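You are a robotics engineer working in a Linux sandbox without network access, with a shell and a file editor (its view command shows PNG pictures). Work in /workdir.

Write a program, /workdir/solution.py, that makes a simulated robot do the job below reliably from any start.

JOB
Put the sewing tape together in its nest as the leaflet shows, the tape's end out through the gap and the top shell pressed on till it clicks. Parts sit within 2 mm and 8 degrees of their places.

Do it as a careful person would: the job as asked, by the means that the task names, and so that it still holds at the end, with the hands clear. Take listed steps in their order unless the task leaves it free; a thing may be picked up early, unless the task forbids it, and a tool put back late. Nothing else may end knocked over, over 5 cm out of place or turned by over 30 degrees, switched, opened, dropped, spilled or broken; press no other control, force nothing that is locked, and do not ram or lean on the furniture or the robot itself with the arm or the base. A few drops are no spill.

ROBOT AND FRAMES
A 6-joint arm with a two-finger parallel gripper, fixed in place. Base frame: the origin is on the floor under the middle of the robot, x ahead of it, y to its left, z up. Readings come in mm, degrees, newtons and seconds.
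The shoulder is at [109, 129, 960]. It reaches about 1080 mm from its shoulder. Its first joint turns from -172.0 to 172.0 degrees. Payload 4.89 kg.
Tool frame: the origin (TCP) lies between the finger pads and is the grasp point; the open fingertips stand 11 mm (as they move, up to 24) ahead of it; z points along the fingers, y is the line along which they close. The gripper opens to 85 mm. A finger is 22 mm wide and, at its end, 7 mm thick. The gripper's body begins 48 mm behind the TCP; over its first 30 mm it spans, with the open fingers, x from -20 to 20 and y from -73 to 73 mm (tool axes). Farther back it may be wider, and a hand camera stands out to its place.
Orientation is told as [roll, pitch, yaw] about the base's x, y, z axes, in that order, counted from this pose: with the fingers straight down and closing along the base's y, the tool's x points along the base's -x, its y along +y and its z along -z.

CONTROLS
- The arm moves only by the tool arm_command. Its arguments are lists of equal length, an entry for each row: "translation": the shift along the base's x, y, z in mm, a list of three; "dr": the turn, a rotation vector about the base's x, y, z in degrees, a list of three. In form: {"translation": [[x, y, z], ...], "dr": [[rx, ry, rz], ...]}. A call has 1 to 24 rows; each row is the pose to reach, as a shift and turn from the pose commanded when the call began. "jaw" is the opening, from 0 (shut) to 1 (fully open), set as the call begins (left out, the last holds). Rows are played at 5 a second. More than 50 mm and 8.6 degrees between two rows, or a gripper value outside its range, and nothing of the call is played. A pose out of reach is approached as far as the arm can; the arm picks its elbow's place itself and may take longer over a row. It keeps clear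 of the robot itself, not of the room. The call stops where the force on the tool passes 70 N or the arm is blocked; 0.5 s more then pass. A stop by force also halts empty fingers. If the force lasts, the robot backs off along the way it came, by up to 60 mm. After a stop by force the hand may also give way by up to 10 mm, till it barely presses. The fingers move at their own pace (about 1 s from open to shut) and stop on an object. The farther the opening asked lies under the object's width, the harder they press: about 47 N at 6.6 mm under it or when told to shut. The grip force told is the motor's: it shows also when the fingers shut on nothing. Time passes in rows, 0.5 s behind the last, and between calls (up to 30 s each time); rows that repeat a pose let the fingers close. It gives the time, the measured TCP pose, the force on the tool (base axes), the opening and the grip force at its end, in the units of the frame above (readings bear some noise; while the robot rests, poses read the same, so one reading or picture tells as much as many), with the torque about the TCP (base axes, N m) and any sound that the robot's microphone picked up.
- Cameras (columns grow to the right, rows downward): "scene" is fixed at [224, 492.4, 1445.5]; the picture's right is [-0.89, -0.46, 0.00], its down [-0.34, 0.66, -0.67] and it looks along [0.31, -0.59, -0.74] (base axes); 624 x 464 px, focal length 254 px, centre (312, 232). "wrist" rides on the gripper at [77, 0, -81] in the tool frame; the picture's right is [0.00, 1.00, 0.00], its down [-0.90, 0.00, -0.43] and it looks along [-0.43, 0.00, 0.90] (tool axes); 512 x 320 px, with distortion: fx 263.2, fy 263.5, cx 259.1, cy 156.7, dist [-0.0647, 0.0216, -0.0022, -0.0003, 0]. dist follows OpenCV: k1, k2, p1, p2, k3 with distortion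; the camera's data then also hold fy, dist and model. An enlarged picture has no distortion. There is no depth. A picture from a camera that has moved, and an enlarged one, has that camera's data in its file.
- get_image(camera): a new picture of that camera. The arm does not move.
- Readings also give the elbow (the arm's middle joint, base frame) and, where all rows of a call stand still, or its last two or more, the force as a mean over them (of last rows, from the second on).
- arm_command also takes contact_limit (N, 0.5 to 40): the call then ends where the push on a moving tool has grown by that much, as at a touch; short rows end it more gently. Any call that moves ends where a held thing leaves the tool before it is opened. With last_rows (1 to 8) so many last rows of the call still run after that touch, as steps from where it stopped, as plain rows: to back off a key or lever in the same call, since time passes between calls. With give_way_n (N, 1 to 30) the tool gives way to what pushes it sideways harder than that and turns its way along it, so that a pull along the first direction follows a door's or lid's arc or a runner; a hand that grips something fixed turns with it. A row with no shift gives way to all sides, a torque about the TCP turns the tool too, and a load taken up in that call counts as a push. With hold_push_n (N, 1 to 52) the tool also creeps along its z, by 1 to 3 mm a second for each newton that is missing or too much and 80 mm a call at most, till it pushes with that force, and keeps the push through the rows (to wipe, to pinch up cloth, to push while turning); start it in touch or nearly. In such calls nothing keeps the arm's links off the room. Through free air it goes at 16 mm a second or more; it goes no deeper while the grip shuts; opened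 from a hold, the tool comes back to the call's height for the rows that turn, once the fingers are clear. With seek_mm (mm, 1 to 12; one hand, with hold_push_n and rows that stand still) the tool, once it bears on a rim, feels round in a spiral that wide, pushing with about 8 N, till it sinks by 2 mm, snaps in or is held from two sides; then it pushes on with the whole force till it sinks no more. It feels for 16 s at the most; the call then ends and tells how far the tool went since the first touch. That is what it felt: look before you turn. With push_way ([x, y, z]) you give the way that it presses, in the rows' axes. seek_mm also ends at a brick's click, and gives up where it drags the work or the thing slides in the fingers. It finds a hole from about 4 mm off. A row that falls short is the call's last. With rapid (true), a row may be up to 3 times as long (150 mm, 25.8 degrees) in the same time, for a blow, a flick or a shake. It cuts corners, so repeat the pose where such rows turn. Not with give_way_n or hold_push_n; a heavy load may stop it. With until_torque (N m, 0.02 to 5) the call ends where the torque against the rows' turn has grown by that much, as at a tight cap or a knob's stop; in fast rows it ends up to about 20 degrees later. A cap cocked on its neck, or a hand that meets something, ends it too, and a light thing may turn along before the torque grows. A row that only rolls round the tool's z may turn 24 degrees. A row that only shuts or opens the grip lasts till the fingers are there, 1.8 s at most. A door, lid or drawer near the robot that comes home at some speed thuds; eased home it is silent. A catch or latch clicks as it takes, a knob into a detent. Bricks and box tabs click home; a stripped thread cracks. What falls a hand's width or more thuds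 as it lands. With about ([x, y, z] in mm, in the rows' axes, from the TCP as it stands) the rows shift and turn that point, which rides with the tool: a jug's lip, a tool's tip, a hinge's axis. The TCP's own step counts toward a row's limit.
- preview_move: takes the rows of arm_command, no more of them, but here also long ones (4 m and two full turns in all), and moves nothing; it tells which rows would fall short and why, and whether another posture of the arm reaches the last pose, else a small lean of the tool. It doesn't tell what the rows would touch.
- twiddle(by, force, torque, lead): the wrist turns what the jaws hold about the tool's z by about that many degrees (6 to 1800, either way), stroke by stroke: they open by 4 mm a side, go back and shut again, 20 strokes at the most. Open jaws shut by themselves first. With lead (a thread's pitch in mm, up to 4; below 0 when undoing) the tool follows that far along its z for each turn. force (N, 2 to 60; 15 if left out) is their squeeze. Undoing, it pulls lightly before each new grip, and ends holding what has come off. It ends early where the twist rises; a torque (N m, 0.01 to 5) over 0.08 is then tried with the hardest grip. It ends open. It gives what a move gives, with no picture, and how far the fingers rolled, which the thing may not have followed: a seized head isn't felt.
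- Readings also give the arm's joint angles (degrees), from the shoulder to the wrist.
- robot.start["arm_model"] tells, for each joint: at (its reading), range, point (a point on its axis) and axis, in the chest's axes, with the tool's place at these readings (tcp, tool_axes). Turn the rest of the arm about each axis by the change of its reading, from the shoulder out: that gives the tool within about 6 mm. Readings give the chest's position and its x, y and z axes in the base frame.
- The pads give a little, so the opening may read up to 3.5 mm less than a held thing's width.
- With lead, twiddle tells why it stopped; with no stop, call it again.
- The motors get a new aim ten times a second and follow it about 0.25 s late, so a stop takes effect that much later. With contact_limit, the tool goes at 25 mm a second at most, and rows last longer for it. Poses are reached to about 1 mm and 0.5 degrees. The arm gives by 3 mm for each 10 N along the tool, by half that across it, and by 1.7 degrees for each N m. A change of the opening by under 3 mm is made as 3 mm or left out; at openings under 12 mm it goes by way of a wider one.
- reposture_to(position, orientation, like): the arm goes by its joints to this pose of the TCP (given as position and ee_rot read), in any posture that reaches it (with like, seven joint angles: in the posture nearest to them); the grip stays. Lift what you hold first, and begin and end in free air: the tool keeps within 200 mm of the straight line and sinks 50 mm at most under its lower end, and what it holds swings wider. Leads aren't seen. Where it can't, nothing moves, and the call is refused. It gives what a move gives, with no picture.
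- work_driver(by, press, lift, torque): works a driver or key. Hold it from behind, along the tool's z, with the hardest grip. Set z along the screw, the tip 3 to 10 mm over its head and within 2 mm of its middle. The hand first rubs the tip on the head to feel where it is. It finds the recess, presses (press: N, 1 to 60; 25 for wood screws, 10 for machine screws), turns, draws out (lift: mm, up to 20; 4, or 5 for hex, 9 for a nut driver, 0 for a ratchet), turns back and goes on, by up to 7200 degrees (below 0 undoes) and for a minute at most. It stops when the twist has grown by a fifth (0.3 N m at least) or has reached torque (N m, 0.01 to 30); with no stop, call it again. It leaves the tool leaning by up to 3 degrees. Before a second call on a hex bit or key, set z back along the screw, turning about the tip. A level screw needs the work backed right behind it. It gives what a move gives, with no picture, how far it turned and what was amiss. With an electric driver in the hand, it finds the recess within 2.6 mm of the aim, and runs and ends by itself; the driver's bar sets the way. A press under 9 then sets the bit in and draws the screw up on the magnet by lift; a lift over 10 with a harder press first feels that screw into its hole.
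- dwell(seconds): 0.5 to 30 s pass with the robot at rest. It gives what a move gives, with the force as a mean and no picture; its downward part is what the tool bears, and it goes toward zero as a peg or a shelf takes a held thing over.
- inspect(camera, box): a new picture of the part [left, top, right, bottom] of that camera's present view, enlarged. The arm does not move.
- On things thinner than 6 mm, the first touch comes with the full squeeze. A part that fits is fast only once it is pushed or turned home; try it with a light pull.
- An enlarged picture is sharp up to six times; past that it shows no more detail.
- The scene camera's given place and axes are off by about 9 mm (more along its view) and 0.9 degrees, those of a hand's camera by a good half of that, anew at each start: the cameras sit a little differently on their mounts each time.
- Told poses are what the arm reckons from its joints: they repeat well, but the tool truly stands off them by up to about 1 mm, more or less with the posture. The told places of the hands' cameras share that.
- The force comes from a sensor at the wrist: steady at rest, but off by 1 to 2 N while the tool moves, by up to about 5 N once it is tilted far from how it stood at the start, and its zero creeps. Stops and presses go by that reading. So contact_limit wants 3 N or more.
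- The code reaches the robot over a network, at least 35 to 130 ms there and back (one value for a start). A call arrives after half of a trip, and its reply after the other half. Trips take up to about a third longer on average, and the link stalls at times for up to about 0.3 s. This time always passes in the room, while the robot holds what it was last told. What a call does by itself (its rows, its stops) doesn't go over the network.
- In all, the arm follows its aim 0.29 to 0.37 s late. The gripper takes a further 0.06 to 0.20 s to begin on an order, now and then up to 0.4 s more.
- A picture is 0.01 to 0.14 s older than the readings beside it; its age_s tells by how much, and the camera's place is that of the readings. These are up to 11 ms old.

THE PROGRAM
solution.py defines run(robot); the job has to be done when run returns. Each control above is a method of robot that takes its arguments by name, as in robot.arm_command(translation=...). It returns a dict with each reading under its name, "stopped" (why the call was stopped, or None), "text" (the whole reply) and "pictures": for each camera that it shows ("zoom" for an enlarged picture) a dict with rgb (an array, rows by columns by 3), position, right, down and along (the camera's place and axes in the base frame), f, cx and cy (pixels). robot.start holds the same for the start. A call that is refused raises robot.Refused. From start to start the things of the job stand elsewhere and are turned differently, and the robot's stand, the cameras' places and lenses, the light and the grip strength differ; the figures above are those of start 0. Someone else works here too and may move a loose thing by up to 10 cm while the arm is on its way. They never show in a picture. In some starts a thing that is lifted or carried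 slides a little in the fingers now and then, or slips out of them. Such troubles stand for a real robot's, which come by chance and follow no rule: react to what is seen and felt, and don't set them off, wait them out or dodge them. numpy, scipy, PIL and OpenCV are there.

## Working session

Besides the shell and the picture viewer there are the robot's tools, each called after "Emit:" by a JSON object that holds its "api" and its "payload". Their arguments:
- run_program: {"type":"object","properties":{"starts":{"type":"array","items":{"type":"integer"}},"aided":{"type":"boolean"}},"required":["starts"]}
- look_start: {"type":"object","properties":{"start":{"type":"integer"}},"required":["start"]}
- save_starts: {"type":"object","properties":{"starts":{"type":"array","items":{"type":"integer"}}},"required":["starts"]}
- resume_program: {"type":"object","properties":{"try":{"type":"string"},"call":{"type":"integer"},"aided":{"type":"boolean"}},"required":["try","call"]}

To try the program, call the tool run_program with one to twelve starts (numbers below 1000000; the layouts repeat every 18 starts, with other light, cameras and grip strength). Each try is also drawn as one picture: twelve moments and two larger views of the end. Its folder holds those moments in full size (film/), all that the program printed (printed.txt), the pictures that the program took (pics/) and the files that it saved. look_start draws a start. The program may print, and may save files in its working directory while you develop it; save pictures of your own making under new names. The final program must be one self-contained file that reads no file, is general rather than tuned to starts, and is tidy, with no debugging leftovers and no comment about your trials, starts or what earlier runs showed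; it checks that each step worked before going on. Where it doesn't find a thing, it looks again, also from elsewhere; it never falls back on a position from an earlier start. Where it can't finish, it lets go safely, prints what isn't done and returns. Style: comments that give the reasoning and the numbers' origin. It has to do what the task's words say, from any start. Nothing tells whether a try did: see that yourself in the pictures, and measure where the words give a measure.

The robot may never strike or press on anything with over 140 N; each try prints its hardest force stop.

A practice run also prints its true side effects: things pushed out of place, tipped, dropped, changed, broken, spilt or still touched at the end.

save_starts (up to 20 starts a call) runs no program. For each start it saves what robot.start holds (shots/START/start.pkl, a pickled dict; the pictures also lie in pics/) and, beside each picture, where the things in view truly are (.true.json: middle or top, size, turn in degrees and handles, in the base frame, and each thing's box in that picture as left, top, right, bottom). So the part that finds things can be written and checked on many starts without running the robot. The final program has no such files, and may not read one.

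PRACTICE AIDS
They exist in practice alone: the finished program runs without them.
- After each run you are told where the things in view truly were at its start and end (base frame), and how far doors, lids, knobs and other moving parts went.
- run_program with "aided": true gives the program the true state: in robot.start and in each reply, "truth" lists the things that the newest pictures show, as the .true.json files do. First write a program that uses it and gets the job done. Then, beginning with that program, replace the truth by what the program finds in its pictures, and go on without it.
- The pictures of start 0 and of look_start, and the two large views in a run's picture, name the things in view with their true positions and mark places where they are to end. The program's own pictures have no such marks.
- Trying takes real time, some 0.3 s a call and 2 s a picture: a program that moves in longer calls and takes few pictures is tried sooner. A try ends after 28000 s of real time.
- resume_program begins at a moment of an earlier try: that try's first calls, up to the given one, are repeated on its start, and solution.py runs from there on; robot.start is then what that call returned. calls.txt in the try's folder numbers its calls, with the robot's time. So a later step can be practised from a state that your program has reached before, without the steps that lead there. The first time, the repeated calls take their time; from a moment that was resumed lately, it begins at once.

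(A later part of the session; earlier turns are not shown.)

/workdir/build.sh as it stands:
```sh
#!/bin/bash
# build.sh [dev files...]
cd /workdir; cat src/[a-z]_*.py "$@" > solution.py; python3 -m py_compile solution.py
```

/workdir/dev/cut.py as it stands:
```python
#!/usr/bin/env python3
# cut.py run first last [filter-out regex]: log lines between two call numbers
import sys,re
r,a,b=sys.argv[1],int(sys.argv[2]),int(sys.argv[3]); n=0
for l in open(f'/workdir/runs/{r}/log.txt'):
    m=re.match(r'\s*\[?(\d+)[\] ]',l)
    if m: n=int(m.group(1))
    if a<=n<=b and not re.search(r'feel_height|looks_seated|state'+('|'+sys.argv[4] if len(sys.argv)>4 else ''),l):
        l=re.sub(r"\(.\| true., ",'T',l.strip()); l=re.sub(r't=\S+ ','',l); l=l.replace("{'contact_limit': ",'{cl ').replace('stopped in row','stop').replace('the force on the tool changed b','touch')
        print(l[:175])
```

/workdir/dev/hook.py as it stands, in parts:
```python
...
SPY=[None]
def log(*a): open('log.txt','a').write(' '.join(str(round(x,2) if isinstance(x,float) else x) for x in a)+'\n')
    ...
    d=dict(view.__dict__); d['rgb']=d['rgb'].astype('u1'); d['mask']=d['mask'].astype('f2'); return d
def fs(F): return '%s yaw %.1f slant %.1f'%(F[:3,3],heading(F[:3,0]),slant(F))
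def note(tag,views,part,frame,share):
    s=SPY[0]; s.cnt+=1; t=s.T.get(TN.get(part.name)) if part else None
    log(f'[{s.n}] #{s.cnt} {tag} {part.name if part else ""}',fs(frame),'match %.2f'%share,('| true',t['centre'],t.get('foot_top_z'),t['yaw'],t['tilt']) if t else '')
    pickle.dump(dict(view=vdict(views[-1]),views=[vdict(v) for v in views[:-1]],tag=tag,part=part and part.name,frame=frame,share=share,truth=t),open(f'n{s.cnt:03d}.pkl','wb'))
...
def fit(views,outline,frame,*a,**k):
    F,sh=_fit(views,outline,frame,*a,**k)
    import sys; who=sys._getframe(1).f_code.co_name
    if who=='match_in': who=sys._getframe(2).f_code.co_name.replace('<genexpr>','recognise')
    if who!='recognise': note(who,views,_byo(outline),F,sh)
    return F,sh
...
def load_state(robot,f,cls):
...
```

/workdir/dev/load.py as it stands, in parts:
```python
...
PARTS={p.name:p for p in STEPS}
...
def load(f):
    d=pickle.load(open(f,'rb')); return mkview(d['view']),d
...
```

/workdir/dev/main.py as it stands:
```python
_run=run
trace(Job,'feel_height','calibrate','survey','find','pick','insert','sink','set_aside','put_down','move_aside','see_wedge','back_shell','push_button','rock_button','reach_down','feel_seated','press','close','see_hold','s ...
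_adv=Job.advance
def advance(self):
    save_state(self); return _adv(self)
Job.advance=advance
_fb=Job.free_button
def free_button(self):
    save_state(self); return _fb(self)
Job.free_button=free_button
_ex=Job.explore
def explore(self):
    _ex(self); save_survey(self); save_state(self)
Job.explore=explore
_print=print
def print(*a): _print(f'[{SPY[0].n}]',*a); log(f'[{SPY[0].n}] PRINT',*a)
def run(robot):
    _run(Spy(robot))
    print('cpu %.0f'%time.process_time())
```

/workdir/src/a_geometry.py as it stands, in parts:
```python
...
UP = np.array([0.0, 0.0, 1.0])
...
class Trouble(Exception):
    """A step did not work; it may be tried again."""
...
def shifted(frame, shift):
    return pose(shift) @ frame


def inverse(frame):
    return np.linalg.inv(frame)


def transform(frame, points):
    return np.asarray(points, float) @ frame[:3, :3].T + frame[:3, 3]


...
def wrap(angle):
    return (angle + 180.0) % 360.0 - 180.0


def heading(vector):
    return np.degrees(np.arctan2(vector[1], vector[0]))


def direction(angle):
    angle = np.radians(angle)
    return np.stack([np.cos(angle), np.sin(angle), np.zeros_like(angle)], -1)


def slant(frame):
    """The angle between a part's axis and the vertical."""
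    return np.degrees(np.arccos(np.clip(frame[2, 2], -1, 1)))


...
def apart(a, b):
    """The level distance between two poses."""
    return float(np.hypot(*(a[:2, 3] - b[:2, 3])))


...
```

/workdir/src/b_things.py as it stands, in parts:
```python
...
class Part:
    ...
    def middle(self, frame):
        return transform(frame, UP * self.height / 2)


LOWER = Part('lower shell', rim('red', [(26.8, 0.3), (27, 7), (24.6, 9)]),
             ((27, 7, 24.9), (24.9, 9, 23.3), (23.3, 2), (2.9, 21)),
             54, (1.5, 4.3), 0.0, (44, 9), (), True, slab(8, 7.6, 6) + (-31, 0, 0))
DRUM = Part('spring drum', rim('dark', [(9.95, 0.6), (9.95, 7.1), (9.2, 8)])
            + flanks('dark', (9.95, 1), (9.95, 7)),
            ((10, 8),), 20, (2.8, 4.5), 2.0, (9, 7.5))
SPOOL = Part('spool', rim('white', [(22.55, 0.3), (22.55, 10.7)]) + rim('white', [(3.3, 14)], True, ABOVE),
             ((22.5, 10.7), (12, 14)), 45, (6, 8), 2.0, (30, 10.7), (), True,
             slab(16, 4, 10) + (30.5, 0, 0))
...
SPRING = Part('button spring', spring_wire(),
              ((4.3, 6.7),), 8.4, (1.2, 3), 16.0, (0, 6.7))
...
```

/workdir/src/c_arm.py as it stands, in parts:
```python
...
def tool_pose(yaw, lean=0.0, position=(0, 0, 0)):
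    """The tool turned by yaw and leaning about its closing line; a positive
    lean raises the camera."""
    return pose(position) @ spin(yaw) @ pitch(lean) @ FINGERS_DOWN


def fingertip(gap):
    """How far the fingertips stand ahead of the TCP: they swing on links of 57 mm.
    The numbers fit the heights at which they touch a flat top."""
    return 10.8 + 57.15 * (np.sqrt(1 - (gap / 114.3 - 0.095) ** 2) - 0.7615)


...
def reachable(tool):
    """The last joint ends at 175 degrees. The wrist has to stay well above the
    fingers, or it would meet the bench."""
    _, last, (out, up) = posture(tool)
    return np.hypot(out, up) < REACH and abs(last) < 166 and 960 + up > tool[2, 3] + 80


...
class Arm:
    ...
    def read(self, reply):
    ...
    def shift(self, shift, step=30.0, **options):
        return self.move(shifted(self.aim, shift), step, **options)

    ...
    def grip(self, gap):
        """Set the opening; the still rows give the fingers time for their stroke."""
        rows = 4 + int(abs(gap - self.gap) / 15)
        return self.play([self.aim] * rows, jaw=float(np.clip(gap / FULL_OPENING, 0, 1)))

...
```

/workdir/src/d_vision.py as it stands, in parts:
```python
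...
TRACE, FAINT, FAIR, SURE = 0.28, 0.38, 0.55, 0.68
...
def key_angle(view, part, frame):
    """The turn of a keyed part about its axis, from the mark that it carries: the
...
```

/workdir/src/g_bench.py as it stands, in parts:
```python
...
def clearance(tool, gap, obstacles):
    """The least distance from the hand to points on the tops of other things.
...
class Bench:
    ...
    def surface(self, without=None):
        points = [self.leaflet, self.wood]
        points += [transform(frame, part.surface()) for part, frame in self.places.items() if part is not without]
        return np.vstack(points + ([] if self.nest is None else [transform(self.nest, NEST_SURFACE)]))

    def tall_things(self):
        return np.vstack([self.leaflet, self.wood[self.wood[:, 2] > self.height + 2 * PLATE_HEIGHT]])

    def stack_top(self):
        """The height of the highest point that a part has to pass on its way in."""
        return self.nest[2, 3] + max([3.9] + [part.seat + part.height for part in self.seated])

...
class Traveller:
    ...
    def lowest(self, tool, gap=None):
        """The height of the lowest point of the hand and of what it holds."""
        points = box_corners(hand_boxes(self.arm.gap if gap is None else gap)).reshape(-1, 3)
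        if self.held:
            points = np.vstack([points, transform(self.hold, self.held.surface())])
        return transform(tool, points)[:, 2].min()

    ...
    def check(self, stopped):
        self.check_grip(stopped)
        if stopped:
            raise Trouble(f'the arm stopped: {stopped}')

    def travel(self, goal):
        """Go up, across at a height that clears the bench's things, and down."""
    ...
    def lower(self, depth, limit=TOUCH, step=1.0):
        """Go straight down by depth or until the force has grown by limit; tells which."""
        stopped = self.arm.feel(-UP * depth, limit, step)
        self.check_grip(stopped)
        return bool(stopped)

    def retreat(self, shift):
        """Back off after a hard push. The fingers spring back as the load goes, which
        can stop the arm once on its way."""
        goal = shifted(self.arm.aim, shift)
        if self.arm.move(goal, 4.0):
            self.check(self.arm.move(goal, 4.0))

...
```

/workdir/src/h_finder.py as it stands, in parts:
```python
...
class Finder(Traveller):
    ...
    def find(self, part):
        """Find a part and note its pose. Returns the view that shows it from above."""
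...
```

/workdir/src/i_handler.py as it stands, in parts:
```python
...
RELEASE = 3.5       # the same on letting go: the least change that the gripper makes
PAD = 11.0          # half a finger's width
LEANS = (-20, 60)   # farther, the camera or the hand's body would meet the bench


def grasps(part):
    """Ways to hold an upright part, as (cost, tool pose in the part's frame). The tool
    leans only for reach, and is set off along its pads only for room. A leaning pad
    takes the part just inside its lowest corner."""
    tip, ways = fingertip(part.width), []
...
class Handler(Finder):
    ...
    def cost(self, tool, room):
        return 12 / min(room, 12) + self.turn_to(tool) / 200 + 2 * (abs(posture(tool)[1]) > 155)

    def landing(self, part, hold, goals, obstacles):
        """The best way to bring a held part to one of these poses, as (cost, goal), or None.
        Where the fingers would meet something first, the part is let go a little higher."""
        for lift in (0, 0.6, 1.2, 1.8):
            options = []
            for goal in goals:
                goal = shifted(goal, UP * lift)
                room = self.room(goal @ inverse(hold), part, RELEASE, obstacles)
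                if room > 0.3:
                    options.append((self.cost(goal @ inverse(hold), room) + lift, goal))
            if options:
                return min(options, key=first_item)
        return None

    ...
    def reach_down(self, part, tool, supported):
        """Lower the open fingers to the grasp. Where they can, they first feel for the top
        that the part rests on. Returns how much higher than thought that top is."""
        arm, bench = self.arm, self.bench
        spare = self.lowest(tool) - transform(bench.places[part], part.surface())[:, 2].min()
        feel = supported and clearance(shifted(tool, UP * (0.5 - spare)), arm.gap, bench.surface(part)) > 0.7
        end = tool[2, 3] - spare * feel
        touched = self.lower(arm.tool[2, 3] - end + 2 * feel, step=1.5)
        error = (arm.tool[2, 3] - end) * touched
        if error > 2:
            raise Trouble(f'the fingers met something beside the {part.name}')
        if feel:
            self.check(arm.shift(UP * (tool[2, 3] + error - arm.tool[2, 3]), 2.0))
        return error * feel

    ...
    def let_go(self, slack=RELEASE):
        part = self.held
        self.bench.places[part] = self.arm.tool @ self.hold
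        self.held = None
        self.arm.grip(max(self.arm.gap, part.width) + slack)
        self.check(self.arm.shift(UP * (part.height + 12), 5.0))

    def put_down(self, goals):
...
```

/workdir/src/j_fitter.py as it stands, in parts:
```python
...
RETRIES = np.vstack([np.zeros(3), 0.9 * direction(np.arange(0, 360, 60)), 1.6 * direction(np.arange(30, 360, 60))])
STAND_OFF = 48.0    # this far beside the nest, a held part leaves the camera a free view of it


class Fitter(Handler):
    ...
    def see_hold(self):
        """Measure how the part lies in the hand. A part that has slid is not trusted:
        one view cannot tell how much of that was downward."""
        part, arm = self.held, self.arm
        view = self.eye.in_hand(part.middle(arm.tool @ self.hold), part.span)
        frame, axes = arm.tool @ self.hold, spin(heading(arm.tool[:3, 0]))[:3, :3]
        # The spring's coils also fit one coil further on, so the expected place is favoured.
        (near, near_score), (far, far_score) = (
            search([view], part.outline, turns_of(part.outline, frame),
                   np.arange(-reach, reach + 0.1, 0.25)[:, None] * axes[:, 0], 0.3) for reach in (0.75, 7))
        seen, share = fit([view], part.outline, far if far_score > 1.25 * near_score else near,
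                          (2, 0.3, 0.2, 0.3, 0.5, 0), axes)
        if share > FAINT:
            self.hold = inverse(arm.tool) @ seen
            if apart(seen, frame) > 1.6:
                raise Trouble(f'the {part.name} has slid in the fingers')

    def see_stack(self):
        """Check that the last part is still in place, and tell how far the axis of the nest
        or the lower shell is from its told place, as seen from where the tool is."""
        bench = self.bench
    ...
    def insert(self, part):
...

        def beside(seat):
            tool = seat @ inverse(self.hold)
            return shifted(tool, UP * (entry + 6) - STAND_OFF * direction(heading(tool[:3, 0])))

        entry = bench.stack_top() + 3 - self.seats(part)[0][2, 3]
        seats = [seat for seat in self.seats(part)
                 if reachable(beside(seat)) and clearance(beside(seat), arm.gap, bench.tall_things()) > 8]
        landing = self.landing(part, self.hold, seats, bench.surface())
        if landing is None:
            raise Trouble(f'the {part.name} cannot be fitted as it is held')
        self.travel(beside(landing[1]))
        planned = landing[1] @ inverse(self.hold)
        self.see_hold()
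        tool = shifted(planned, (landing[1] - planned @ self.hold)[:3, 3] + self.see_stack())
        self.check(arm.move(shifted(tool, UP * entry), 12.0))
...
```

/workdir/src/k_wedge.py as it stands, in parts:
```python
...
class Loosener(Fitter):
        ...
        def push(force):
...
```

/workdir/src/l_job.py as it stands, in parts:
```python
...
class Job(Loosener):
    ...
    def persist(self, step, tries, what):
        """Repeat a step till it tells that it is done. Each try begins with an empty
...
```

```bash
cd /workdir && python3 dev/cut.py 044_start10 405 425 'rec48' | cut -c1-165; echo; python3 dev/cut.py 044_start12 140 172 'rec48|rec1' | cut -c1-165; grep -h "see_hold.*match 0.[3-6]" runs/044*/log.txt | cut -c1-180
```

```text
405 rows=6 {cl 15} -> [968.8, 47.4, 769.5] [0.2, 0.0, 95.0] F=[0.3, 0.0, -0.5] gap=13.9 g=19.4
[405] > insert rewind button
406 rows=18  -> [773.4, 150.9, 798.4] [0.3, 0.1, 139.6] F=[0.8, -0.1, -0.1] gap=13.9 g=19.1
[406] > see_hold
[408] #101 see_hold rewind button [774.16 149.66 773.13] yaw 44.8 slant 0.5 match 0.79 T[773.0, 151.0, 777.0], [772.0, 782.0], -118.0, 0)
[408] > see_stack
[410] #102 see_stack lower shell [809.49 120.1  741.58] yaw -90.1 slant 0.0 match 0.92 T[810.0, 124.0, 752.0], [742.0, 763.0], 0.0, 0)
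411 rows=5  -> [808.4, 121.5, 792.9] [-0.1, 0.3, 139.7] F=[0.6, 0.7, -0.2] gap=13.9 g=18.8
[411] > sink
412 rows=10 {cl 3.5} -> [808.8, 121.1, 788.8] [-0.1, 0.3, 139.7] F=[0.8, 0.5, -0.3] gap=13.9 g=19.1 stop 7: touchy
413 rows=5 {cl 8} -> [808.9, 121.5, 785.9] [-0.1, 0.3, 139.7] F=[0.2, 0.4, 3.8] gap=13.9 g=19.0
[413] < sink True
414 rows=4 {'jaw': 0.206} -> [808.6, 121.4, 784.9] [-0.1, 0.3, 139.7] F=[0.5, -0.4, 2.2] gap=17.1 g=5.2
415 rows=6  -> [808.5, 121.5, 795.6] [-0.1, 0.2, 139.7] F=[0.8, 0.0, -0.5] gap=15.7 g=0.0 stop 3: the held thing left the tool; th
[415] ! insert: the arm stopped: stop 3: the held thing left the tool; the commanded pose is now the measured one
[415] PRINT the arm stopped: stop 3: the held thing left the tool; the commanded pose is now the measured one; trying again
[415] > find rewind button
416 rows=5  -> [766.6, 161.1, 825.3] [0.1, 11.5, 139.7] F=[1.7, 0.2, -0.3] gap=18.8 g=0.0
[418] #103 rec1 rewind button [809.23 121.23 760.22] yaw 0.0 slant 0.3 match 0.81 T[810.0, 121.0, 765.0], [760.0, 769.0], -121.0, 0)
[418] #104 rec1 rewind button [809.23 121.23 759.86] yaw 44.9 slant 0.3 match 0.82 T[810.0, 121.0, 765.0], [760.0, 769.0], -121.0, 0)
[418] > feel_seated rewind button
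419 rows=2  -> [766.7, 161.0, 825.2] [0.1, 11.5, 139.7] F=[1.8, -0.4, -0.5] gap=18.8 g=0.1
420 rows=5 {'jaw': 0.0} -> [766.7, 161.0, 825.2] [0.1, 11.5, 139.7] F=[1.7, -0.2, -0.6] gap=0.0 g=39.4
421 rows=5  -> [809.9, 119.9, 801.1] [0.0, 0.1, 139.7] F=[0.0, 0.6, -0.7] gap=0.0 g=38.8
422 rows=17 {cl 3.5} -> [810.2, 120.1, 793.0] [0.0, 0.1, 139.7] F=[0.7, 0.3, 1.0] gap=0.0 g=39.0 stop 12: touch
[422] < feel_seated 0.25
[422] > find top shell
423 rows=9  -> [670.5, 252.0, 796.2] [0.1, 11.4, 139.6] F=[1.3, 0.3, -0.4] gap=0.0 g=39.6
[425] #105 rec1 top shell [714.04 210.44 728.93] yaw 0.0 slant 0.1 match 0.99 T[714.0, 211.0, 738.0], [730.0, 746.0], -176.0, 0)
[425] #106 rec1 top shell [714.05 210.46 728.84] yaw 94.1 slant 0.1 match 0.99 T[714.0, 211.0, 738.0], [730.0, 746.0], -176.0, 0)
[425] > pick top shell

140 rows=5  -> [810.2, 169.4, 797.0] [0.1, 0.2, -105.1] F=[0.0, -0.3, 0.3] gap=9.7 g=0.0
141 rows=22 {cl 3.5} -> [810.3, 169.3, 775.9] [0.1, 0.2, -105.1] F=[-0.6, -0.3, 1.2] gap=9.9 g=0.1 stop 14: touch
[141] < feel_seated -0.06
[141] > find spool
142 rows=10  -> [610.6, 171.1, 789.1] [-0.2, 11.7, -105.2] F=[0.0, -0.2, 0.5] gap=9.7 g=0.0
[144] > pick spool
145 rows=6 {'jaw': 0.6} -> [610.7, 171.1, 789.1] [-0.2, 11.6, -105.2] F=[-0.1, -0.5, 0.3] gap=50.8 g=0.1
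146 rows=9  -> [624.1, 229.6, 787.0] [0.1, 0.0, -145.1] F=[0.0, -0.3, 0.6] gap=50.8 g=0.1
[146] > confirm spool
[148] #39 confirm spool [623.69 230.05 729.89] yaw 179.8 slant 0.0 match 0.41 T[616.0, 230.0, 737.0], [730.0, 744.0], -90.0, 0)
[148] #40 confirm spool [623.78 230.66 730.45] yaw 179.8 slant 0.3 match 0.97 T[616.0, 230.0, 737.0], [730.0, 744.0], -90.0, 0)
149 rows=2  -> [623.0, 229.9, 769.0] [0.1, 0.0, -145.1] F=[-0.1, -0.5, 0.6] gap=50.8 g=0.0
[149] > reach_down spool
150 rows=14 {cl 3.5} -> [623.0, 229.8, 751.1] [0.0, 0.0, -145.1] F=[0.6, -0.5, 1.0] gap=50.8 g=0.1 stop 14: touch
151 rows=5  -> [623.7, 229.5, 757.5] [0.1, 0.0, -145.1] F=[-0.1, -0.1, 0.1] gap=50.8 g=0.3
[151] < reach_down 0.24
152 rows=4 {'jaw': 0.482} -> [623.7, 229.6, 758.5] [0.1, 0.0, -145.1] F=[0.4, -0.6, 0.4] gap=44.4 g=23.9
153 rows=6 {cl 15} -> [623.4, 229.6, 773.3] [0.1, 0.0, -145.1] F=[-0.2, -0.2, -0.5] gap=44.4 g=23.6
[153] > insert spool
[153] ! insert: the spool cannot be fitted as it is held
[153] PRINT the spool cannot be fitted as it is held; trying again
[153] > set_aside
154 rows=7  -> [641.1, 215.0, 775.1] [0.0, 0.0, -135.1] F=[0.1, 0.7, 0.1] gap=44.4 g=23.8
155 rows=17 {cl 3.5} -> [641.0, 214.9, 758.3] [0.0, 0.0, -135.1] F=[-0.5, 0.4, 0.5] gap=44.4 g=24.0 stop 14: touch
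156 rows=4 {'jaw': 0.6} -> [641.1, 214.9, 758.3] [0.0, 0.0, -135.1] F=[-0.5, -0.1, 0.8] gap=50.8 g=0.0
157 rows=7  -> [641.1, 214.9, 784.1] [0.0, 0.0, -135.1] F=[-0.2, -0.9, -0.1] gap=50.8 g=0.1
[157] > find spool
158 rows=5  -> [600.2, 170.0, 790.2] [-0.3, 11.4, -135.1] F=[0.1, -0.1, 0.5] gap=50.8 g=0.0
[160] > pick spool
161 rows=4 {'jaw': 0.6} -> [600.3, 169.8, 790.0] [-0.3, 11.4, -135.1] F=[0.1, 0.0, 0.4] gap=50.8 g=0.0
162 rows=5  -> [641.7, 214.7, 786.9] [-0.1, 0.1, -145.1] F=[-0.1, -0.5, 0.9] gap=50.8 g=0.0
[162] > confirm spool
[164] #43 confirm spool [641.21 215.06 729.84] yaw -170.0 slant 0.0 match 0.17 T[633.0, 214.0, 737.0], [730.0, 744.0], -79.0, 0)
[164] #44 confirm spool [641.46 215.42 730.42] yaw -170.0 slant 0.4 match 0.97 T[633.0, 214.0, 737.0], [730.0, 744.0], -79.0, 0)
165 rows=2  -> [641.1, 215.0, 769.4] [-0.1, 0.2, -145.1] F=[0.0, -0.9, 0.9] gap=50.8 g=0.1
[165] > reach_down spool
166 rows=14 {cl 3.5} -> [641.4, 215.1, 750.9] [-0.1, 0.2, -145.1] F=[-0.2, -0.3, 0.8] gap=50.8 g=0.2 stop 14: touch
167 rows=5  -> [641.1, 215.0, 758.1] [-0.1, 0.2, -145.1] F=[-0.1, 0.1, -0.3] gap=50.8 g=0.1
[167] < reach_down 0.04
168 rows=4 {'jaw': 0.482} -> [641.1, 215.0, 758.2] [-0.1, 0.2, -145.1] F=[-0.6, -0.2, -0.1] gap=45.3 g=28.4
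169 rows=6 {cl 15} -> [640.9, 215.0, 773.0] [-0.1, 0.2, -145.1] F=[0.4, -0.2, 0.3] gap=45.3 g=27.9
[169] > insert spool
170 rows=18  -> [830.6, 126.0, 801.4] [0.3, -0.1, -65.4] F=[0.1, -0.4, -0.2] gap=45.3 g=28.5
[170] > see_hold
[172] #45 see_hold spool [830.54 126.41 773.66] yaw -90.3 slant 0.9 match 0.88 T[831.0, 118.0, 780.0], [773.0, 787.0], 0.0, 0)
[172] > see_stack
[100] #24 see_hold lower shell [810.43  72.89 754.43] yaw -90.0 slant 1.0 match 0.47 ('| true', [810.0, 76.0, 763.0], [750.0, 776.0], 5.0, 5)
[256] #57 see_hold spring drum [830.65 162.79 771.36] yaw -75.0 slant 0.1 match 0.56 ('| true', [831.0, 164.0, 775.0], [772.0, 779.0], -167.0, 0)
[383] #94 see_hold button spring [840.86 155.93 772.5 ] yaw 149.8 slant 0.1 match 0.61 ('| true', [841.0, 156.0, 776.0], [773.0, 780.0], 31.0, 0)
[439] #109 see_hold top shell [778.65 158.49 778.03] yaw -90.2 slant 0.4 match 0.54 ('| true', [779.0, 159.0, 787.0], [778.0, 796.0], -1.0, 2)
[199] #54 see_hold brake ring [774.72 139.37 773.84] yaw -15.0 slant 0.7 match 0.66 ('| true', [774.0, 139.0, 775.0], [772.0, 778.0], -6.0, 2)
[253] #70 see_hold rewind button [856.23 177.26 773.83] yaw 134.7 slant 0.2 match 0.55 ('| true', [857.0, 177.0, 777.0], [772.0, 782.0], 46.0, 1)
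[215] #62 see_hold button spring [701.88 294.78 771.68] yaw 120.0 slant 0.1 match 0.65 ('| true', [701.0, 295.0, 776.0], [772.0, 779.0], -61.0, 0)
[130] #32 see_hold spring drum [658.93 272.42 770.99] yaw -0.0 slant 0.1 match 0.67 ('| true', [659.0, 272.0, 775.0], [771.0, 779.0], -37.0, 0)
[238] #62 see_hold button spring [856.16 233.44 773.18] yaw 45.5 slant 0.2 match 0.51 ('| true', [856.0, 233.0, 777.0], [774.0, 781.0], 82.0, 0)
```

```bash
cd /workdir && python3 dev/cut.py 044_start10 392 405 'rec48' | cut -c1-165; grep -h -B4 "< reach_down -\?0.0$" runs/044*/log.txt | grep -v "^\[.*> reach" | cut -c1-150 | head -60
```

```text
392 rows=2  -> [809.8, 120.0, 796.4] [0.2, -0.2, 49.9] F=[0.5, 0.3, 0.0] gap=0.0 g=39.5
393 rows=17 {cl 3.5} -> [810.5, 120.3, 788.4] [0.2, -0.1, 49.9] F=[0.6, 0.1, 0.5] gap=0.0 g=39.1 stop 12: touch
[393] < feel_seated -0.05
[393] > find rewind button
394 rows=9  -> [966.9, 107.0, 793.5] [-0.1, 11.3, 94.8] F=[0.9, 0.3, -0.8] gap=0.0 g=39.4
[396] #97 rec1 rewind button [968.62  47.36 729.28] yaw -0.0 slant 0.1 match 0.94 T[969.0, 47.0, 735.0], [730.0, 739.0], -162.0, 0)
[396] #98 rec1 rewind button [968.62  47.35 730.1 ] yaw -0.0 slant 0.1 match 0.94 T[969.0, 47.0, 735.0], [730.0, 739.0], -162.0, 0)
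[396] > pick rewind button
397 rows=5 {'jaw': 0.235} -> [967.0, 107.0, 793.7] [-0.2, 11.3, 94.8] F=[0.8, 0.3, -0.9] gap=20.0 g=0.0
398 rows=5  -> [969.0, 47.2, 784.8] [-0.1, 0.0, 94.8] F=[0.4, 0.5, -0.2] gap=20.0 g=0.2
[398] > confirm rewind button
[400] #99 confirm rewind button [968.66  47.36 729.89] yaw -0.0 slant 0.0 match 0.79 T[969.0, 47.0, 735.0], [730.0, 739.0], -162.0, 0)
[400] #100 confirm rewind button [968.78  47.92 729.09] yaw -0.0 slant 0.7 match 0.77 T[969.0, 47.0, 735.0], [730.0, 739.0], -162.0, 0)
401 rows=2  -> [968.6, 47.3, 766.3] [-0.1, 0.0, 94.8] F=[0.3, 0.3, 0.0] gap=20.0 g=0.1
[401] > reach_down rewind button
402 rows=10 {cl 3.5} -> [968.7, 47.3, 754.1] [-0.1, 0.0, 94.8] F=[0.1, 0.0, 2.6] gap=20.0 g=0.2
403 rows=3  -> [968.7, 47.2, 754.8] [-0.1, 0.0, 94.8] F=[0.4, 0.0, -0.1] gap=20.0 g=0.1
[403] < reach_down 0.0
404 rows=4 {'jaw': 0.118} -> [968.9, 47.3, 756.0] [0.1, 0.0, 95.0] F=[0.1, 0.5, 2.7] gap=13.9 g=18.4
405 rows=6 {cl 15} -> [968.8, 47.4, 769.5] [0.2, 0.0, 95.0] F=[0.3, 0.0, -0.5] gap=13.9 g=19.4
[405] > insert rewind button
[305] #74 confirm brake ring [996.12 188.63 749.05] yaw 0.0 slant 0.4 match 0.74 ('| true', [996.0, 189.0, 751.0], [749.0, 753.0], 10.0, 0)
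      306 t=496.1 rows=2  -> [994.4, 189.6, 782.0] [0.2, 18.0, 134.9] F=[1.9, 0.5, -0.6] gap=41.2 g=0.1  
      307 t=498.1 rows=6 {'contact_limit': 3.5} -> [994.4, 189.5, 773.7] [0.2, 18.0, 134.9] F=[1.7, 0.5, -0.4] gap=41.2 g=0.1  
[307] < reach_down 0.0
--
      401 t=645.4 rows=2  -> [968.6, 47.3, 766.3] [-0.1, 0.0, 94.8] F=[0.3, 0.3, 0.0] gap=20.0 g=0.1  
      402 t=648.2 rows=10 {'contact_limit': 3.5} -> [968.7, 47.3, 754.1] [-0.1, 0.0, 94.8] F=[0.1, 0.0, 2.6] gap=20.0 g=0.2  
      403 t=649.6 rows=3  -> [968.7, 47.2, 754.8] [-0.1, 0.0, 94.8] F=[0.4, 0.0, -0.1] gap=20.0 g=0.1  
[403] < reach_down 0.0
--
[192] #53 confirm brake ring [1019.1   248.47  750.46] yaw -0.0 slant 1.8 match 0.80 ('| true', [1019.0, 248.0, 751.0], [749.0, 753.0], 8.0, 0)
      193 t=328.5 rows=2  -> [1016.7, 245.4, 782.2] [0.0, 26.0, -125.2] F=[0.5, 0.1, 0.5] gap=41.2 g=0.0  
      194 t=330.5 rows=6 {'contact_limit': 3.5} -> [1017.0, 244.8, 773.7] [0.0, 26.0, -125.2] F=[0.3, 0.4, 0.6] gap=41.2 g=0.1  
[194] < reach_down -0.0
--
      245 t=419.6 rows=2  -> [1013.1, 105.8, 768.8] [-0.1, 17.9, -125.0] F=[0.5, 0.1, 0.9] gap=20.0 g=0.1  
      246 t=422.3 rows=10 {'contact_limit': 3.5} -> [1013.2, 105.9, 756.9] [0.0, 17.9, -125.0] F=[-0.5, -0.1, 3.7] gap=20.0 g=0.1  
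      247 t=423.7 rows=3  -> [1013.2, 105.9, 756.9] [-0.1, 17.9, -125.0] F=[-0.1, 0.1, 1.5] gap=20.0 g=0.1  
[247] < reach_down 0.0
--
[180] #52 confirm brake ring [835.65 272.49 748.63] yaw 0.0 slant 0.9 match 0.69 ('| true', [836.0, 273.0, 751.0], [749.0, 753.0], -14.0, 0)
      181 t=311.8 rows=2  -> [835.9, 272.6, 778.5] [-0.2, 0.0, 60.0] F=[-0.3, 0.0, 0.1] gap=41.0 g=0.1  
      182 t=313.8 rows=6 {'contact_limit': 3.5} -> [835.8, 272.4, 771.2] [-0.2, 0.0, 60.0] F=[0.0, -0.4, -0.5] gap=41.0 g=0.0  
[182] < reach_down 0.0
--
[178] #49 confirm brake ring [882.07 322.71 748.24] yaw -0.0 slant 0.1 match 0.75 ('| true', [882.0, 323.0, 751.0], [749.0, 753.0], 0.0, 0)
      179 t=296.8 rows=2  -> [881.5, 322.6, 779.5] [0.0, 0.1, -84.9] F=[0.7, 0.3, 0.0] gap=41.2 g=0.0  
      180 t=298.7 rows=6 {'contact_limit': 3.5} -> [881.5, 322.8, 770.6] [0.0, 0.1, -84.9] F=[0.1, 0.4, 0.3] gap=41.2 g=0.0  
[180] < reach_down -0.0
--
[202] #52 confirm brake ring [972.44 191.89 748.82] yaw -0.0 slant 0.6 match 0.72 ('| true', [972.0, 191.0, 751.0], [749.0, 753.0], 0.0, 0)
      203 t=316.9 rows=2  -> [973.0, 192.2, 781.2] [0.0, 9.9, 129.9] F=[0.5, -0.3, 0.5] gap=41.3 g=0.0  
      204 t=318.8 rows=6 {'contact_limit': 3.5} -> [972.9, 192.2, 772.9] [0.0, 9.9, 129.9] F=[0.5, 0.6, 0.3] gap=41.3 g=0.1  
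[204] < reach_down 0.0
--
      230 t=358.4 rows=2  -> [976.8, 290.3, 766.6] [0.0, 18.0, 149.9] F=[1.0, -0.6, 0.3] gap=14.0 g=0.1  
      231 t=360.9 rows=9 {'contact_limit': 3.5} -> [976.4, 290.4, 756.2] [0.0, 18.0, 149.9] F=[1.0, -0.7, 2.9] gap=14.0 g=0.0  
      232 t=362.0 rows=2  -> [976.4, 290.4, 756.2] [0.0, 18.0, 149.9] F=[1.5, -0.5, 3.1] gap=14.0 g=0.1  
[232] < reach_down 0.0
--
[227] #51 confirm rewind button [712.02 217.33 741.01] yaw -0.0 slant 0.8 match 0.61 ('| true', [711.0, 218.0, 747.0], [742.0, 751.0], 30.0, 0)
      228 t=371.7 rows=2  -> [711.7, 217.7, 778.8] [-0.1, 0.0, -29.8] F=[0.1, -1.0, 0.4] gap=20.0 g=0.1  
      229 t=373.6 rows=6 {'contact_limit': 3.5} -> [711.7, 217.9, 771.3] [-0.1, 0.0, -29.8] F=[0.2, -0.5, 0.2] gap=20.0 g=0.0  
[229] < reach_down 0.0
--
[328] #81 confirm brake ring [967.53 306.07 750.13] yaw -0.0 slant 1.7 match 0.84 ('| true', [967.0, 306.0, 751.0], [749.0, 753.0], 18.0, 0)
      329 t=558.9 rows=2  -> [965.7, 300.3, 782.5] [-0.1, 31.9, -105.2] F=[-0.1, 0.1, 1.0] gap=41.2 g=0.0  
      330 t=560.8 rows=6 {'contact_limit': 3.5} -> [966.3, 299.9, 773.6] [-0.2, 31.9, -105.2] F=[-0.8, -0.4, 0.5] gap=41.2 g=0.0  
[330] < reach_down -0.0
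```

```bash
cd /workdir && cat > /tmp/w/slide.py <<'EOF'
exec(open('/workdir/dev/load.py').read())
import re
for lf in sorted(glob.glob('/workdir/runs/03[79]*/log.txt')+glob.glob('/workdir/runs/04*/log.txt')):
    for l in open(lf):
        m=re.match(r'\[\d+\] #(\d+) see_hold',l)
        if not m: continue
        v,d=load(lf.replace('log.txt',f'n{int(m.group(1)):03d}.pkl')); p=PARTS[d['part']]; F=d['frame']; t=d['truth']
        ax=v.camera[:3,0]*(1,1,0); ax/=np.linalg.norm(ax); axes=np.stack([np.cross(ax,UP),ax,UP],1)
        F2,s2=fit([v],p.outline,F,(2,0.5,2,3,3,0),axes)
        k=key_angle(v,p,F) if p.keyed else None
        dk=None if k is None else round(wrap(heading(k[:3,0])-heading(F[:3,0])),1)
        tz=np.mean(t['foot_top_z'])-p.height/2 if p not in(LOWER,SPOOL) else np.mean(t['foot_top_z'])-p.height/2
        if d['share']<0.7 or t['tilt']>1 or s2>d['share']+.1 or (dk and abs(dk)>2) or abs(tz-F[2,3])>1.3:
            print(lf.split('/')[-2],m.group(1),p.name[-6:],'%.2f -> %.2f'%(d['share'],s2),'slant %.1f'%slant(F2),'d',((F2-F)[:3,3]@axes).round(1),'key',dk,'| true tilt',t['tilt'],'dz %.1f'%(tz-F[2,3]),'yaw',t['yaw'] if p.keyed else '')
EOF
python3 /tmp/w/slide.py
```

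```text
037_start11 48 spool 0.92 -> 0.89 slant 0.3 d [-0.1  0.   0.1] key -3.2 | true tilt 0 dz -0.1 yaw 0.0
037_start11 77 button 0.75 -> 0.86 slant 0.7 d [ 1.8 -0.1 -2.3] key None | true tilt 0 dz 0.1 yaw 
037_start14 60 spool 0.87 -> 0.89 slant 0.9 d [ 0.  0. -0.] key -2.5 | true tilt 0 dz -0.7 yaw 0.0
037_start6 60 spool 0.95 -> 0.94 slant 0.3 d [-0.1 -0.   0.2] key -2.9 | true tilt 0 dz -0.8 yaw 0.0
037_start6 94 spring 0.64 -> 0.62 slant 1.8 d [-0.1 -0.1  0.1] key None | true tilt 0 dz 0.3 yaw 
037_start6 109  shell 0.56 -> 0.74 slant 4.5 d [1.6 0.  0.2] key -2.1 | true tilt 4 dz 0.1 yaw 0.0
039_start0 79  shell 0.68 -> 0.91 slant 1.7 d [-1.1 -0.   1.1] key -1.7 | true tilt 2 dz 1.0 yaw -2.0
039_start11 40 spool 0.82 -> 0.83 slant 0.7 d [ 0.5  0.  -0.5] key 2.4 | true tilt 0 dz -0.2 yaw 0.0
039_start11 65 spring 0.66 -> 0.67 slant 0.8 d [ 0.3  0.  -0.8] key None | true tilt 0 dz 0.4 yaw 
039_start11 72 button 0.80 -> 0.84 slant 2.6 d [ 0.1 -0.  -0.5] key None | true tilt 0 dz -1.3 yaw 
039_start2 40 spool 0.85 -> 0.86 slant 0.9 d [ 0.3 -0.  -0.4] key -3.0 | true tilt 0 dz 0.8 yaw 0.0
039_start2 58 spring 0.68 -> 0.67 slant 1.2 d [ 0.2  0.  -0.3] key None | true tilt 0 dz 0.6 yaw 
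039_start2 65 button 0.69 -> 0.72 slant 3.3 d [ 1.   0.1 -2.8] key None | true tilt 0 dz 1.1 yaw 
039_start4 47 spool 0.90 -> 0.89 slant 0.3 d [-0.3  0.   0.3] key -5.5 | true tilt 0 dz 0.0 yaw -3.0
039_start4 80  shell 0.83 -> 0.82 slant 0.5 d [-0.1  0.   0.1] key 3.3 | true tilt 1 dz 0.7 yaw 4.0
039_start6 23  shell 0.44 -> 0.46 slant 0.7 d [ 0.4 -0.1 -0.8] key 151.4 | true tilt 1 dz -0.3 yaw 1.0
039_start6 40 spool 0.75 -> 0.79 slant 1.3 d [ 0.7  0.2 -0.8] key -3.8 | true tilt 0 dz -0.4 yaw -1.0
039_start6 49 e ring 0.56 -> 0.65 slant 2.1 d [ 0.1 -0.2 -0.9] key None | true tilt 0 dz -1.1 yaw 
039_start6 58 spring 0.67 -> 0.65 slant 1.1 d [-0.   0.   0.1] key None | true tilt 0 dz -0.8 yaw 
043_start13 71 spool 0.93 -> 0.89 slant 1.1 d [ 0.1  0.  -0.1] key 2.7 | true tilt 0 dz 0.2 yaw 0.0
043_start3 43 spool 0.86 -> 0.92 slant 0.7 d [ 0.2  0.1 -0.2] key -3.0 | true tilt 0 dz 0.3 yaw 0.0
043_start3 61 spring 0.66 -> 0.64 slant 1.2 d [ 0.1  0.1 -0.1] key None | true tilt 0 dz 0.9 yaw 
043_start7 32  shell 0.38 -> 0.38 slant 1.7 d [0.1 0.3 0. ] key -161.0 | true tilt 0 dz -0.2 yaw 0.0
043_start9 94 spool 0.88 -> 0.88 slant 0.4 d [-0.3  0.   0.4] key -2.5 | true tilt 0 dz -0.4 yaw 0.0
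044_start10 24  shell 0.47 -> 0.72 slant 4.2 d [ 1.5  0.1 -2.1] key 2.6 | true tilt 5 dz -1.9 yaw 5.0
044_start10 57 g drum 0.56 -> 0.65 slant 6.3 d [ 0.6  0.3 -1.8] key None | true tilt 0 dz 0.1 yaw 
044_start10 85 e ring 0.86 -> 0.89 slant 0.9 d [ 0.5 -0.  -0.6] key None | true tilt 180 dz 0.5 yaw 
044_start10 94 spring 0.61 -> 0.67 slant 0.6 d [ 0.  -0.  -0.1] key None | true tilt 0 dz 0.7 yaw 
044_start10 109  shell 0.54 -> 0.82 slant 2.7 d [ 0.2 -0.1  0.9] key 0.7 | true tilt 2 dz 1.0 yaw -1.0
044_start12 54 e ring 0.66 -> 0.67 slant 0.8 d [ 0.1 -0.  -1. ] key None | true tilt 2 dz -0.8 yaw 
044_start12 70 button 0.55 -> 0.68 slant 5.7 d [-2.1 -0.1  3.2] key None | true tilt 1 dz -1.3 yaw 
044_start3 44 spool 0.86 -> 0.86 slant 1.0 d [ 0.1  0.  -0.1] key -3.0 | true tilt 0 dz -0.2 yaw 0.0
044_start3 62 spring 0.65 -> 0.58 slant 0.5 d [ 0.6  0.  -0.8] key None | true tilt 0 dz 0.5 yaw 
044_start5 32 g drum 0.67 -> 0.83 slant 2.9 d [ 1.  -0.  -2.3] key None | true tilt 0 dz 0.0 yaw 
044_start8 44 spool 0.89 -> 0.89 slant 1.0 d [ 0.4  0.  -0.4] key -2.9 | true tilt 0 dz -0.3 yaw 0.0
044_start8 62 spring 0.51 -> 0.58 slant 2.5 d [ 0.2 -0.1 -0.4] key None | true tilt 0 dz 1.0 yaw 
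044_start9 73 spool 0.86 -> 0.94 slant 0.7 d [-0.3  0.   0.4] key -2.3 | true tilt 0 dz 0.0 yaw 0.0
```

```bash
cd /workdir && python3 - <<'EOF'
def sub(f,a,b):
    s=open(f).read(); assert s.count(a)==1,(f,a,s.count(a)); open(f,'w').write(s.replace(a,b))
sub('src/i_handler.py',"""        touched = self.lower(arm.tool[2, 3] - end + 2 * feel, step=1.5)
""","""        touched = self.lower(arm.aim[2, 3] - end + 4 * feel, step=1.5)
""")
sub('src/i_handler.py',"""arm.shift(UP * (tool[2, 3] + error - arm.tool[2, 3]), 2.0))""","""arm.shift(UP * (tool[2, 3] + error - arm.aim[2, 3]), 2.0))""")
sub('src/i_handler.py',"""        self.check(self.arm.shift(UP * (part.height + 12), 5.0))
""","""        self.retreat(UP * (part.height + 12))
""")
sub('src/g_bench.py',"""Back off after a hard push. The fingers spring back as the load goes, which
        can stop the arm once on its way.""","""Back off from a thing. As the last touch of the fingers goes, the arm may take
        that for a lost part and stop once on its way.""")
sub('src/i_handler.py',"""LEANS = (-20, 60)   # farther, the camera or the hand's body would meet the bench
""","""LEANS = (-20, 60)   # farther, the camera or the hand's body would meet the bench
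STAND_OFF = 48.0    # this far beside its goal, a held part leaves the camera a free view of it


def beside(tool, rise):
    return shifted(tool, UP * rise - STAND_OFF * direction(heading(tool[:3, 0])))
""")
sub('src/i_handler.py',"""        for lift in (0, 0.6, 1.2, 1.8):
            options = []
            for goal in goals:
                goal = shifted(goal, UP * lift)
                room = self.room(goal @ inverse(hold), part, RELEASE, obstacles)
                if room > 0.3:
                    options.append((self.cost(goal @ inverse(hold), room) + lift, goal))
""","""        tall = self.bench.tall_things()
        for lift in (0, 0.6, 1.2, 1.8):
            options = []
            for goal in goals:
                goal = shifted(goal, UP * lift)
                tool = goal @ inverse(hold)
                room, view = self.room(tool, part, RELEASE, obstacles), beside(tool, 30)
                if room > 0.3 and reachable(view) and clearance(view, part.width, tall) > 8:
                    options.append((self.cost(tool, room) + lift, goal))
""")
sub('src/j_fitter.py',"""STAND_OFF = 48.0    # this far beside the nest, a held part leaves the camera a free view of it
""","")
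sub('src/j_fitter.py',"""
        def beside(seat):
            tool = seat @ inverse(self.hold)
            return shifted(tool, UP * (entry + 6) - STAND_OFF * direction(heading(tool[:3, 0])))

        entry = bench.stack_top() + 3 - self.seats(part)[0][2, 3]
        seats = [seat for seat in self.seats(part)
                 if reachable(beside(seat)) and clearance(beside(seat), arm.gap, bench.tall_things()) > 8]
        landing = self.landing(part, self.hold, seats, bench.surface())
        if landing is None:
            raise Trouble(f'the {part.name} cannot be fitted as it is held')
        self.travel(beside(landing[1]))
        planned = landing[1] @ inverse(self.hold)
""","""        landing = self.landing(part, self.hold, self.seats(part), bench.surface())
        if landing is None:
            raise Trouble(f'the {part.name} cannot be fitted as it is held')
        planned = landing[1] @ inverse(self.hold)
        # This much over the stack, it also passes if it has slid down a little.
        entry = bench.stack_top() + 7 - landing[1][2, 3]
        self.travel(beside(planned, entry + 1))
""")
sub('src/j_fitter.py',"""        if share > FAINT:
            self.hold = inverse(arm.tool) @ seen
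            if apart(seen, frame) > 1.6:
                raise Trouble(f'the {part.name} has slid in the fingers')
""","""        if share > FAINT:
            self.hold = inverse(arm.tool) @ seen
        # Only the wide parts show in one view that they have tilted.
        tilted, better = fit([view], part.outline, seen, (2, 0.5, 2, 3, 3, 0), axes)
        if (share > FAINT and apart(seen, frame) > 1.6
                or part.radius > PAD and better > max(share + 0.1, FAINT) and slant(tilted) > 3.2):
            raise Trouble(f'the {part.name} has slid in the fingers')
""")
EOF
ls dev; cat dev/exp_roll.py 2>/dev/null | head -40; ls runs/044_start8/state*; python3 dev/sum.py 044_start8
```

```text
cal0.pkl
cfg.py
common.py
cut.py
dims.py
fit0.py
hook.py
load.py
main.py
mont.py
ortho.py
probe1.py
probe10.py
probe11.py
probe12.py
probe13.py
probe14.py
probe15.py
probe2.py
probe3.py
probe4.py
probe5.py
probe6.py
probe7.py
probe8.py
probe9.py
run_aided.py
setup.py
sum.py
t_flip.py
t_short.py
runs/044_start8/state_107.pkl
runs/044_start8/state_114.pkl
runs/044_start8/state_160.pkl
runs/044_start8/state_167.pkl
runs/044_start8/state_188.pkl
runs/044_start8/state_195.pkl
runs/044_start8/state_215.pkl
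runs/044_start8/state_222.pkl
runs/044_start8/state_248.pkl
runs/044_start8/state_269.pkl
runs/044_start8/state_276.pkl
runs/044_start8/state_297.pkl
runs/044_start8/state_63.pkl
runs/044_start8/state_86.pkl
044_start8 SURVEY cf0.89 dz-0.1 
  98  shell: hold0.91 st0.94 in proud0.06 SURVEY cf0.93 dz0.19 
  150 g drum: hold1.00 st0.89 st0.89 in proud0.2 cf0.95 dz0.49 
  179 spool: hold0.89 st0.93 st0.94 in proud0.13 cf0.72 dz0.0 
  206 e ring: hold0.79 st0.89 st0.74 in proud0.26 cf0.58 dz0.0 
  234 spring: hold0.51 st0.89 st0.92 in proud0.05 cf0.75 dz-0.03 
  260 button: hold0.85 st0.89 in proud0.15 cf0.65 dz0.22 
  288  shell: hold0.82 st0.90 st0.76 in proud0.09 click proud-1.11 [315 The sewing tape is put together and its top shell has clicke]
```

```bash
cd /workdir && cat dev/t_flip.py dev/t_short.py | head -70; grep -n "slipped" runs/0[34]*/printed.txt | sed 's/; trying again//' | awk -F'the ' '{print $2}' | sort | uniq -c
```

```text
def run(robot):
    arm=Arm(robot); np.set_printoptions(precision=1,suppress=True)
    def look():
        r=robot.get_image(camera='wrist')
        t=next((t for t in r['truth'] if t['name']=='rewind button'),None)
        return t
    def go(goal,h=70):
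        arm.move(shifted(arm.aim,UP*max(0,730+h+24-arm.aim[2,3]))); arm.move(shifted(goal,UP*(arm.aim[2,3]-goal[2,3])),25); return arm.move(goal,10)
    tip=fingertip(20)
    def at(c,yaw,lean,inset=4.5):
        t=tool_pose(yaw,lean); return shifted(t,np.array(c,float)-transform(t,(inset-PAD,0,tip-inset)))
    arm.grip(27)
    arm.move(tool_pose(0,0,(700,345,860))); t=look(); print(t['centre'],t['tilt'])
    go(shifted(at(t['centre'][:2]+[738.2],0,0),UP*10)); arm.feel(-UP*10); arm.grip(16); print(arm.gap,arm.squeeze)
    spot=np.array([560,60,738.2])
    go(shifted(at(spot,0,0),UP*10)); arm.feel(-UP*12); arm.grip(27); arm.shift(UP*40)
    for l1,l2,F,n in ((-20,60,10,9),(-30,60,10,9),(-40,60,10,9)):
        t=look(); print('before',t['centre'],t['tilt'])
        if t['tilt']<170: break
        go(shifted(at(t['centre'][:2]+[738.2],0,l1),UP*10),30); arm.feel(-UP*10); arm.grip(16); g=(arm.gap,arm.squeeze)
        go(shifted(at(spot,0,l2),UP*10),25); t=look(); print(l1,l2,g,'held',t and t['tilt']); f0=arm.force
        arm.feel(-UP*14); t=look(); print('touch',arm.tool[:3,3],arm.force,t and t['tilt'])
        for k in range(n):
            arm.nudge((1.3*(k>0),0,np.clip((arm.force[2]-f0[2]-F)/4,-2,2))); t=look(); print('  ',arm.tool[:3,3],arm.force-f0,arm.gap,arm.squeeze,t and t['tilt'])
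        arm.grip(26); arm.rest(1); t=look(); print('released',t and (t['centre'],t['tilt']))
        arm.shift(UP*30); arm.move(tool_pose(0,0,spot+(20,0,90)))
def run(robot):
    arm=Arm(robot)
    r=robot.arm_command(translation=[[30*(i+1),0,-3*i] for i in range(24)],dr=[[0,0,0]]*24)
    print({k:v for k,v in r.items() if k!='pictures'})
    r=robot.arm_command(translation=[[-10,0,0]]*3,dr=[[0,0,0]]*3)
    print(r['position'],r['stopped'])
      1 brake ring slipped out of 
      2 lower shell slipped out of 
      1 spool slipped out of 
      3 spring drum slipped out of 
      1 top shell slipped out of 
```

```bash
cd /workdir && cat > dev/t_tumble.py <<'EOF'
def lay(job,part,spot):
    arm=job.arm; job.find(part); F=job.bench.places[part]; F[2,3]=job.bench.height; w=2*part.radius; tip=fingertip(w)
    inset=min(4.5,part.height/2)
    def at(c,yaw,lean):
        t=tool_pose(yaw,lean); return shifted(t,np.array(c,float)-transform(t,(inset-PAD,0,tip-inset)))
    arm.grip(w+6); obs=job.bench.surface(part)
    ts=[at(part.middle(F),y,-20) for y in range(0,360,15)]
    ts=[shifted(t,UP*max(0,job.bench.height+.6-job.lowest(t))) for t in ts]
    t=max([t for t in ts if reachable(t) and reachable(shifted(t,UP*50))],key=lambda t:clearance(t,w+6,obs))
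    job.travel(shifted(t,UP*14)); job.lower(14); job.hold=inverse(arm.tool)@F; arm.grip(w-4); job.held=part; del job.bench.places[part]
    t=tool_pose(0,60); t=shifted(t,np.array(spot)-part.middle(t@job.hold)); t=shifted(t,UP*(job.bench.height-job.lowest(t)))
    job.travel(shifted(t,UP*15)); job.lower(20); job.let_go(6)
def run(robot):
    job=load_state(robot,'/workdir/runs/044_start8/state_114.pkl',Job)
    log({p.name:f[:3,3] for p,f in job.bench.places.items()})
    job.persist(job.advance,1,'x') if False else None
    lay(job,DRUM,(640,60,730)); lay(job,SPRING,(690,20,730))
    try:
        while len(job.bench.seated)<5 and SPY[0].n<520:
            try: job.persist(job.advance,1,'x')
            except GiveUp as e:
                if 'x did not' not in str(e): raise
    except GiveUp as e: print(e)
EOF
./build.sh dev/hook.py dev/main.py dev/t_tumble.py; grep -n "state 107" -A12 runs/044_start8/log.txt | cut -c1-150 | head -20; python3 - <<'EOF'
import pickle
d=pickle.load(open('/workdir/runs/044_start8/state_114.pkl','rb')); print({k:v[:3,3].round() for k,v in d['bench']['places'].items()},d['bench']['seated'])
EOF
```

```text
92:   state 107
93-[107] > find lower shell
94-      108 t=167.0 rows=5  -> [809.3, 277.0, 813.7] [0.1, 11.4, 90.7] F=[1.0, 0.2, -0.1] gap=58.1 g=0.1  
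95-[110] #26 rec1 lower shell [810.66 220.78 742.06] yaw 0.0 slant 0.0 match 0.83 ('| true', [810.0, 224.0, 752.0], [742.0, 763.0], 0.0, 0)
96-[110] #27 rec1 lower shell [810.66 220.73 742.33] yaw -89.1 slant 0.0 match 0.85 ('| true', [810.0, 224.0, 752.0], [742.0, 763.0], 0.0, 0)
97-[110] > feel_seated lower shell
98-[110] > feel_height
99-      111 t=169.4 rows=2  -> [809.4, 276.9, 813.7] [0.1, 11.3, 90.7] F=[1.0, 0.1, 0.1] gap=58.1 g=0.0  
100-      112 t=171.3 rows=4 {'jaw': 0.518} -> [809.4, 276.9, 813.7] [0.1, 11.3, 90.7] F=[1.0, 0.1, -0.2] gap=44.1 g=0.0  
101-      113 t=173.0 rows=5  -> [810.3, 220.6, 780.9] [-0.3, 0.1, 90.7] F=[-0.1, 0.7, 0.3] gap=44.1 g=0.1  
102-      114 t=176.1 rows=17 {'contact_limit': 3.5} -> [810.0, 220.6, 772.6] [-0.2, 0.1, 90.7] F=[0.2, 1.2, 0.7] gap=44.1 g=0.9 stopped in row 13: th
103-[114] < feel_height 750.64
104-[114] < feel_seated 0.06
{'top shell': array([710., 267., 729.]), 'spring drum': array([770., 307., 730.]), 'spool': array([588., 179., 730.]), 'brake ring': array([972., 192., 750.]), 'button spring': array([978., 289., 730.]), 'rewind button': array([851., 123., 730.]), 'lower shell': array([811., 221., 742.])} ['lower shell']
```

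Emit:
{"api": "resume_program", "payload": {"try": "044_start8", "call": 114, "aided": true}}

```text
start 8: the program crashed; ended at 256 s after 46 calls; force stops 0; side effects: none; picture: runs/045_start8/film.png
truly, at the start (base frame, mm): lower tape shell middle [773.0, 77.0, 740.0], turned -114.0 degrees; spring drum middle [770.0, 307.0, 734.0], turned 178.0 degrees; tape spool middle [581.0, 176.0, 737.0], turned -68.0 degrees; rewind button middle [851.0, 122.0, 735.0], turned 138.0 degrees; top tape shell middle [710.0, 267.0, 738.0], turned -6.0 degrees
truly, at the end (base frame, mm): lower tape shell middle [810.0, 224.0, 752.0], turned 0.0 degrees; spring drum middle [641.0, 62.0, 740.0], turned 89.0 degrees; tape spool middle [581.0, 176.0, 737.0], turned -68.0 degrees; button spring middle [979.0, 288.0, 733.0], turned -145.0 degrees; top tape shell middle [710.0, 267.0, 738.0], turned -6.0 degrees; small parts board middle [947.0, 163.0, 741.0], turned 0.0 degrees
Traceback (most recent call last):
  File "solution.py", line 1913, in run
    lay(job,DRUM,(640,60,730)); lay(job,SPRING,(690,20,730))
                                ~~~^^^^^^^^^^^^^^^^^^^^^^^^^
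  File "solution.py", line 1908, in lay
    job.travel(shifted(t,UP*15)); job.lower(20); job.let_go(6)
    ~~~~~~~~~~^^^^^^^^^^^^^^^^^^
  File "solution.py", line 968, in travel
    self.check(self.arm.play(path(self.arm.aim, start, 15) + across + path(end, goal, 15) + [goal]))
    ~~~~~~~~~~^^^^^^^^^^^^^^^^^^^^^^^^^^^^^^^^^^^^^^^^^^^^^^^^^^^^^^^^^^^^^^^^^^^^^^^^^^^^^^^^^^^^^^
  File "solution.py", line 953, in check
    self.check_grip(stopped)
    ~~~~~~~~~~~~~~~^^^^^^^^^
  File "solution.py", line 950, in check_grip
    raise Trouble(f'the {part.name} slipped out of the fingers')
<run_path>.Trouble: the button spring slipped out of the fingers
```

```bash
cd /workdir && sed -i 's/; lay(job,SPRING,(690,20,730))//; s/len(job.bench.seated)<5 and SPY\[0\].n<520/len(job.bench.seated)<2 and SPY[0].n<300/' dev/t_tumble.py && ./build.sh dev/hook.py dev/main.py dev/t_tumble.py
```

```text
(no output)
```

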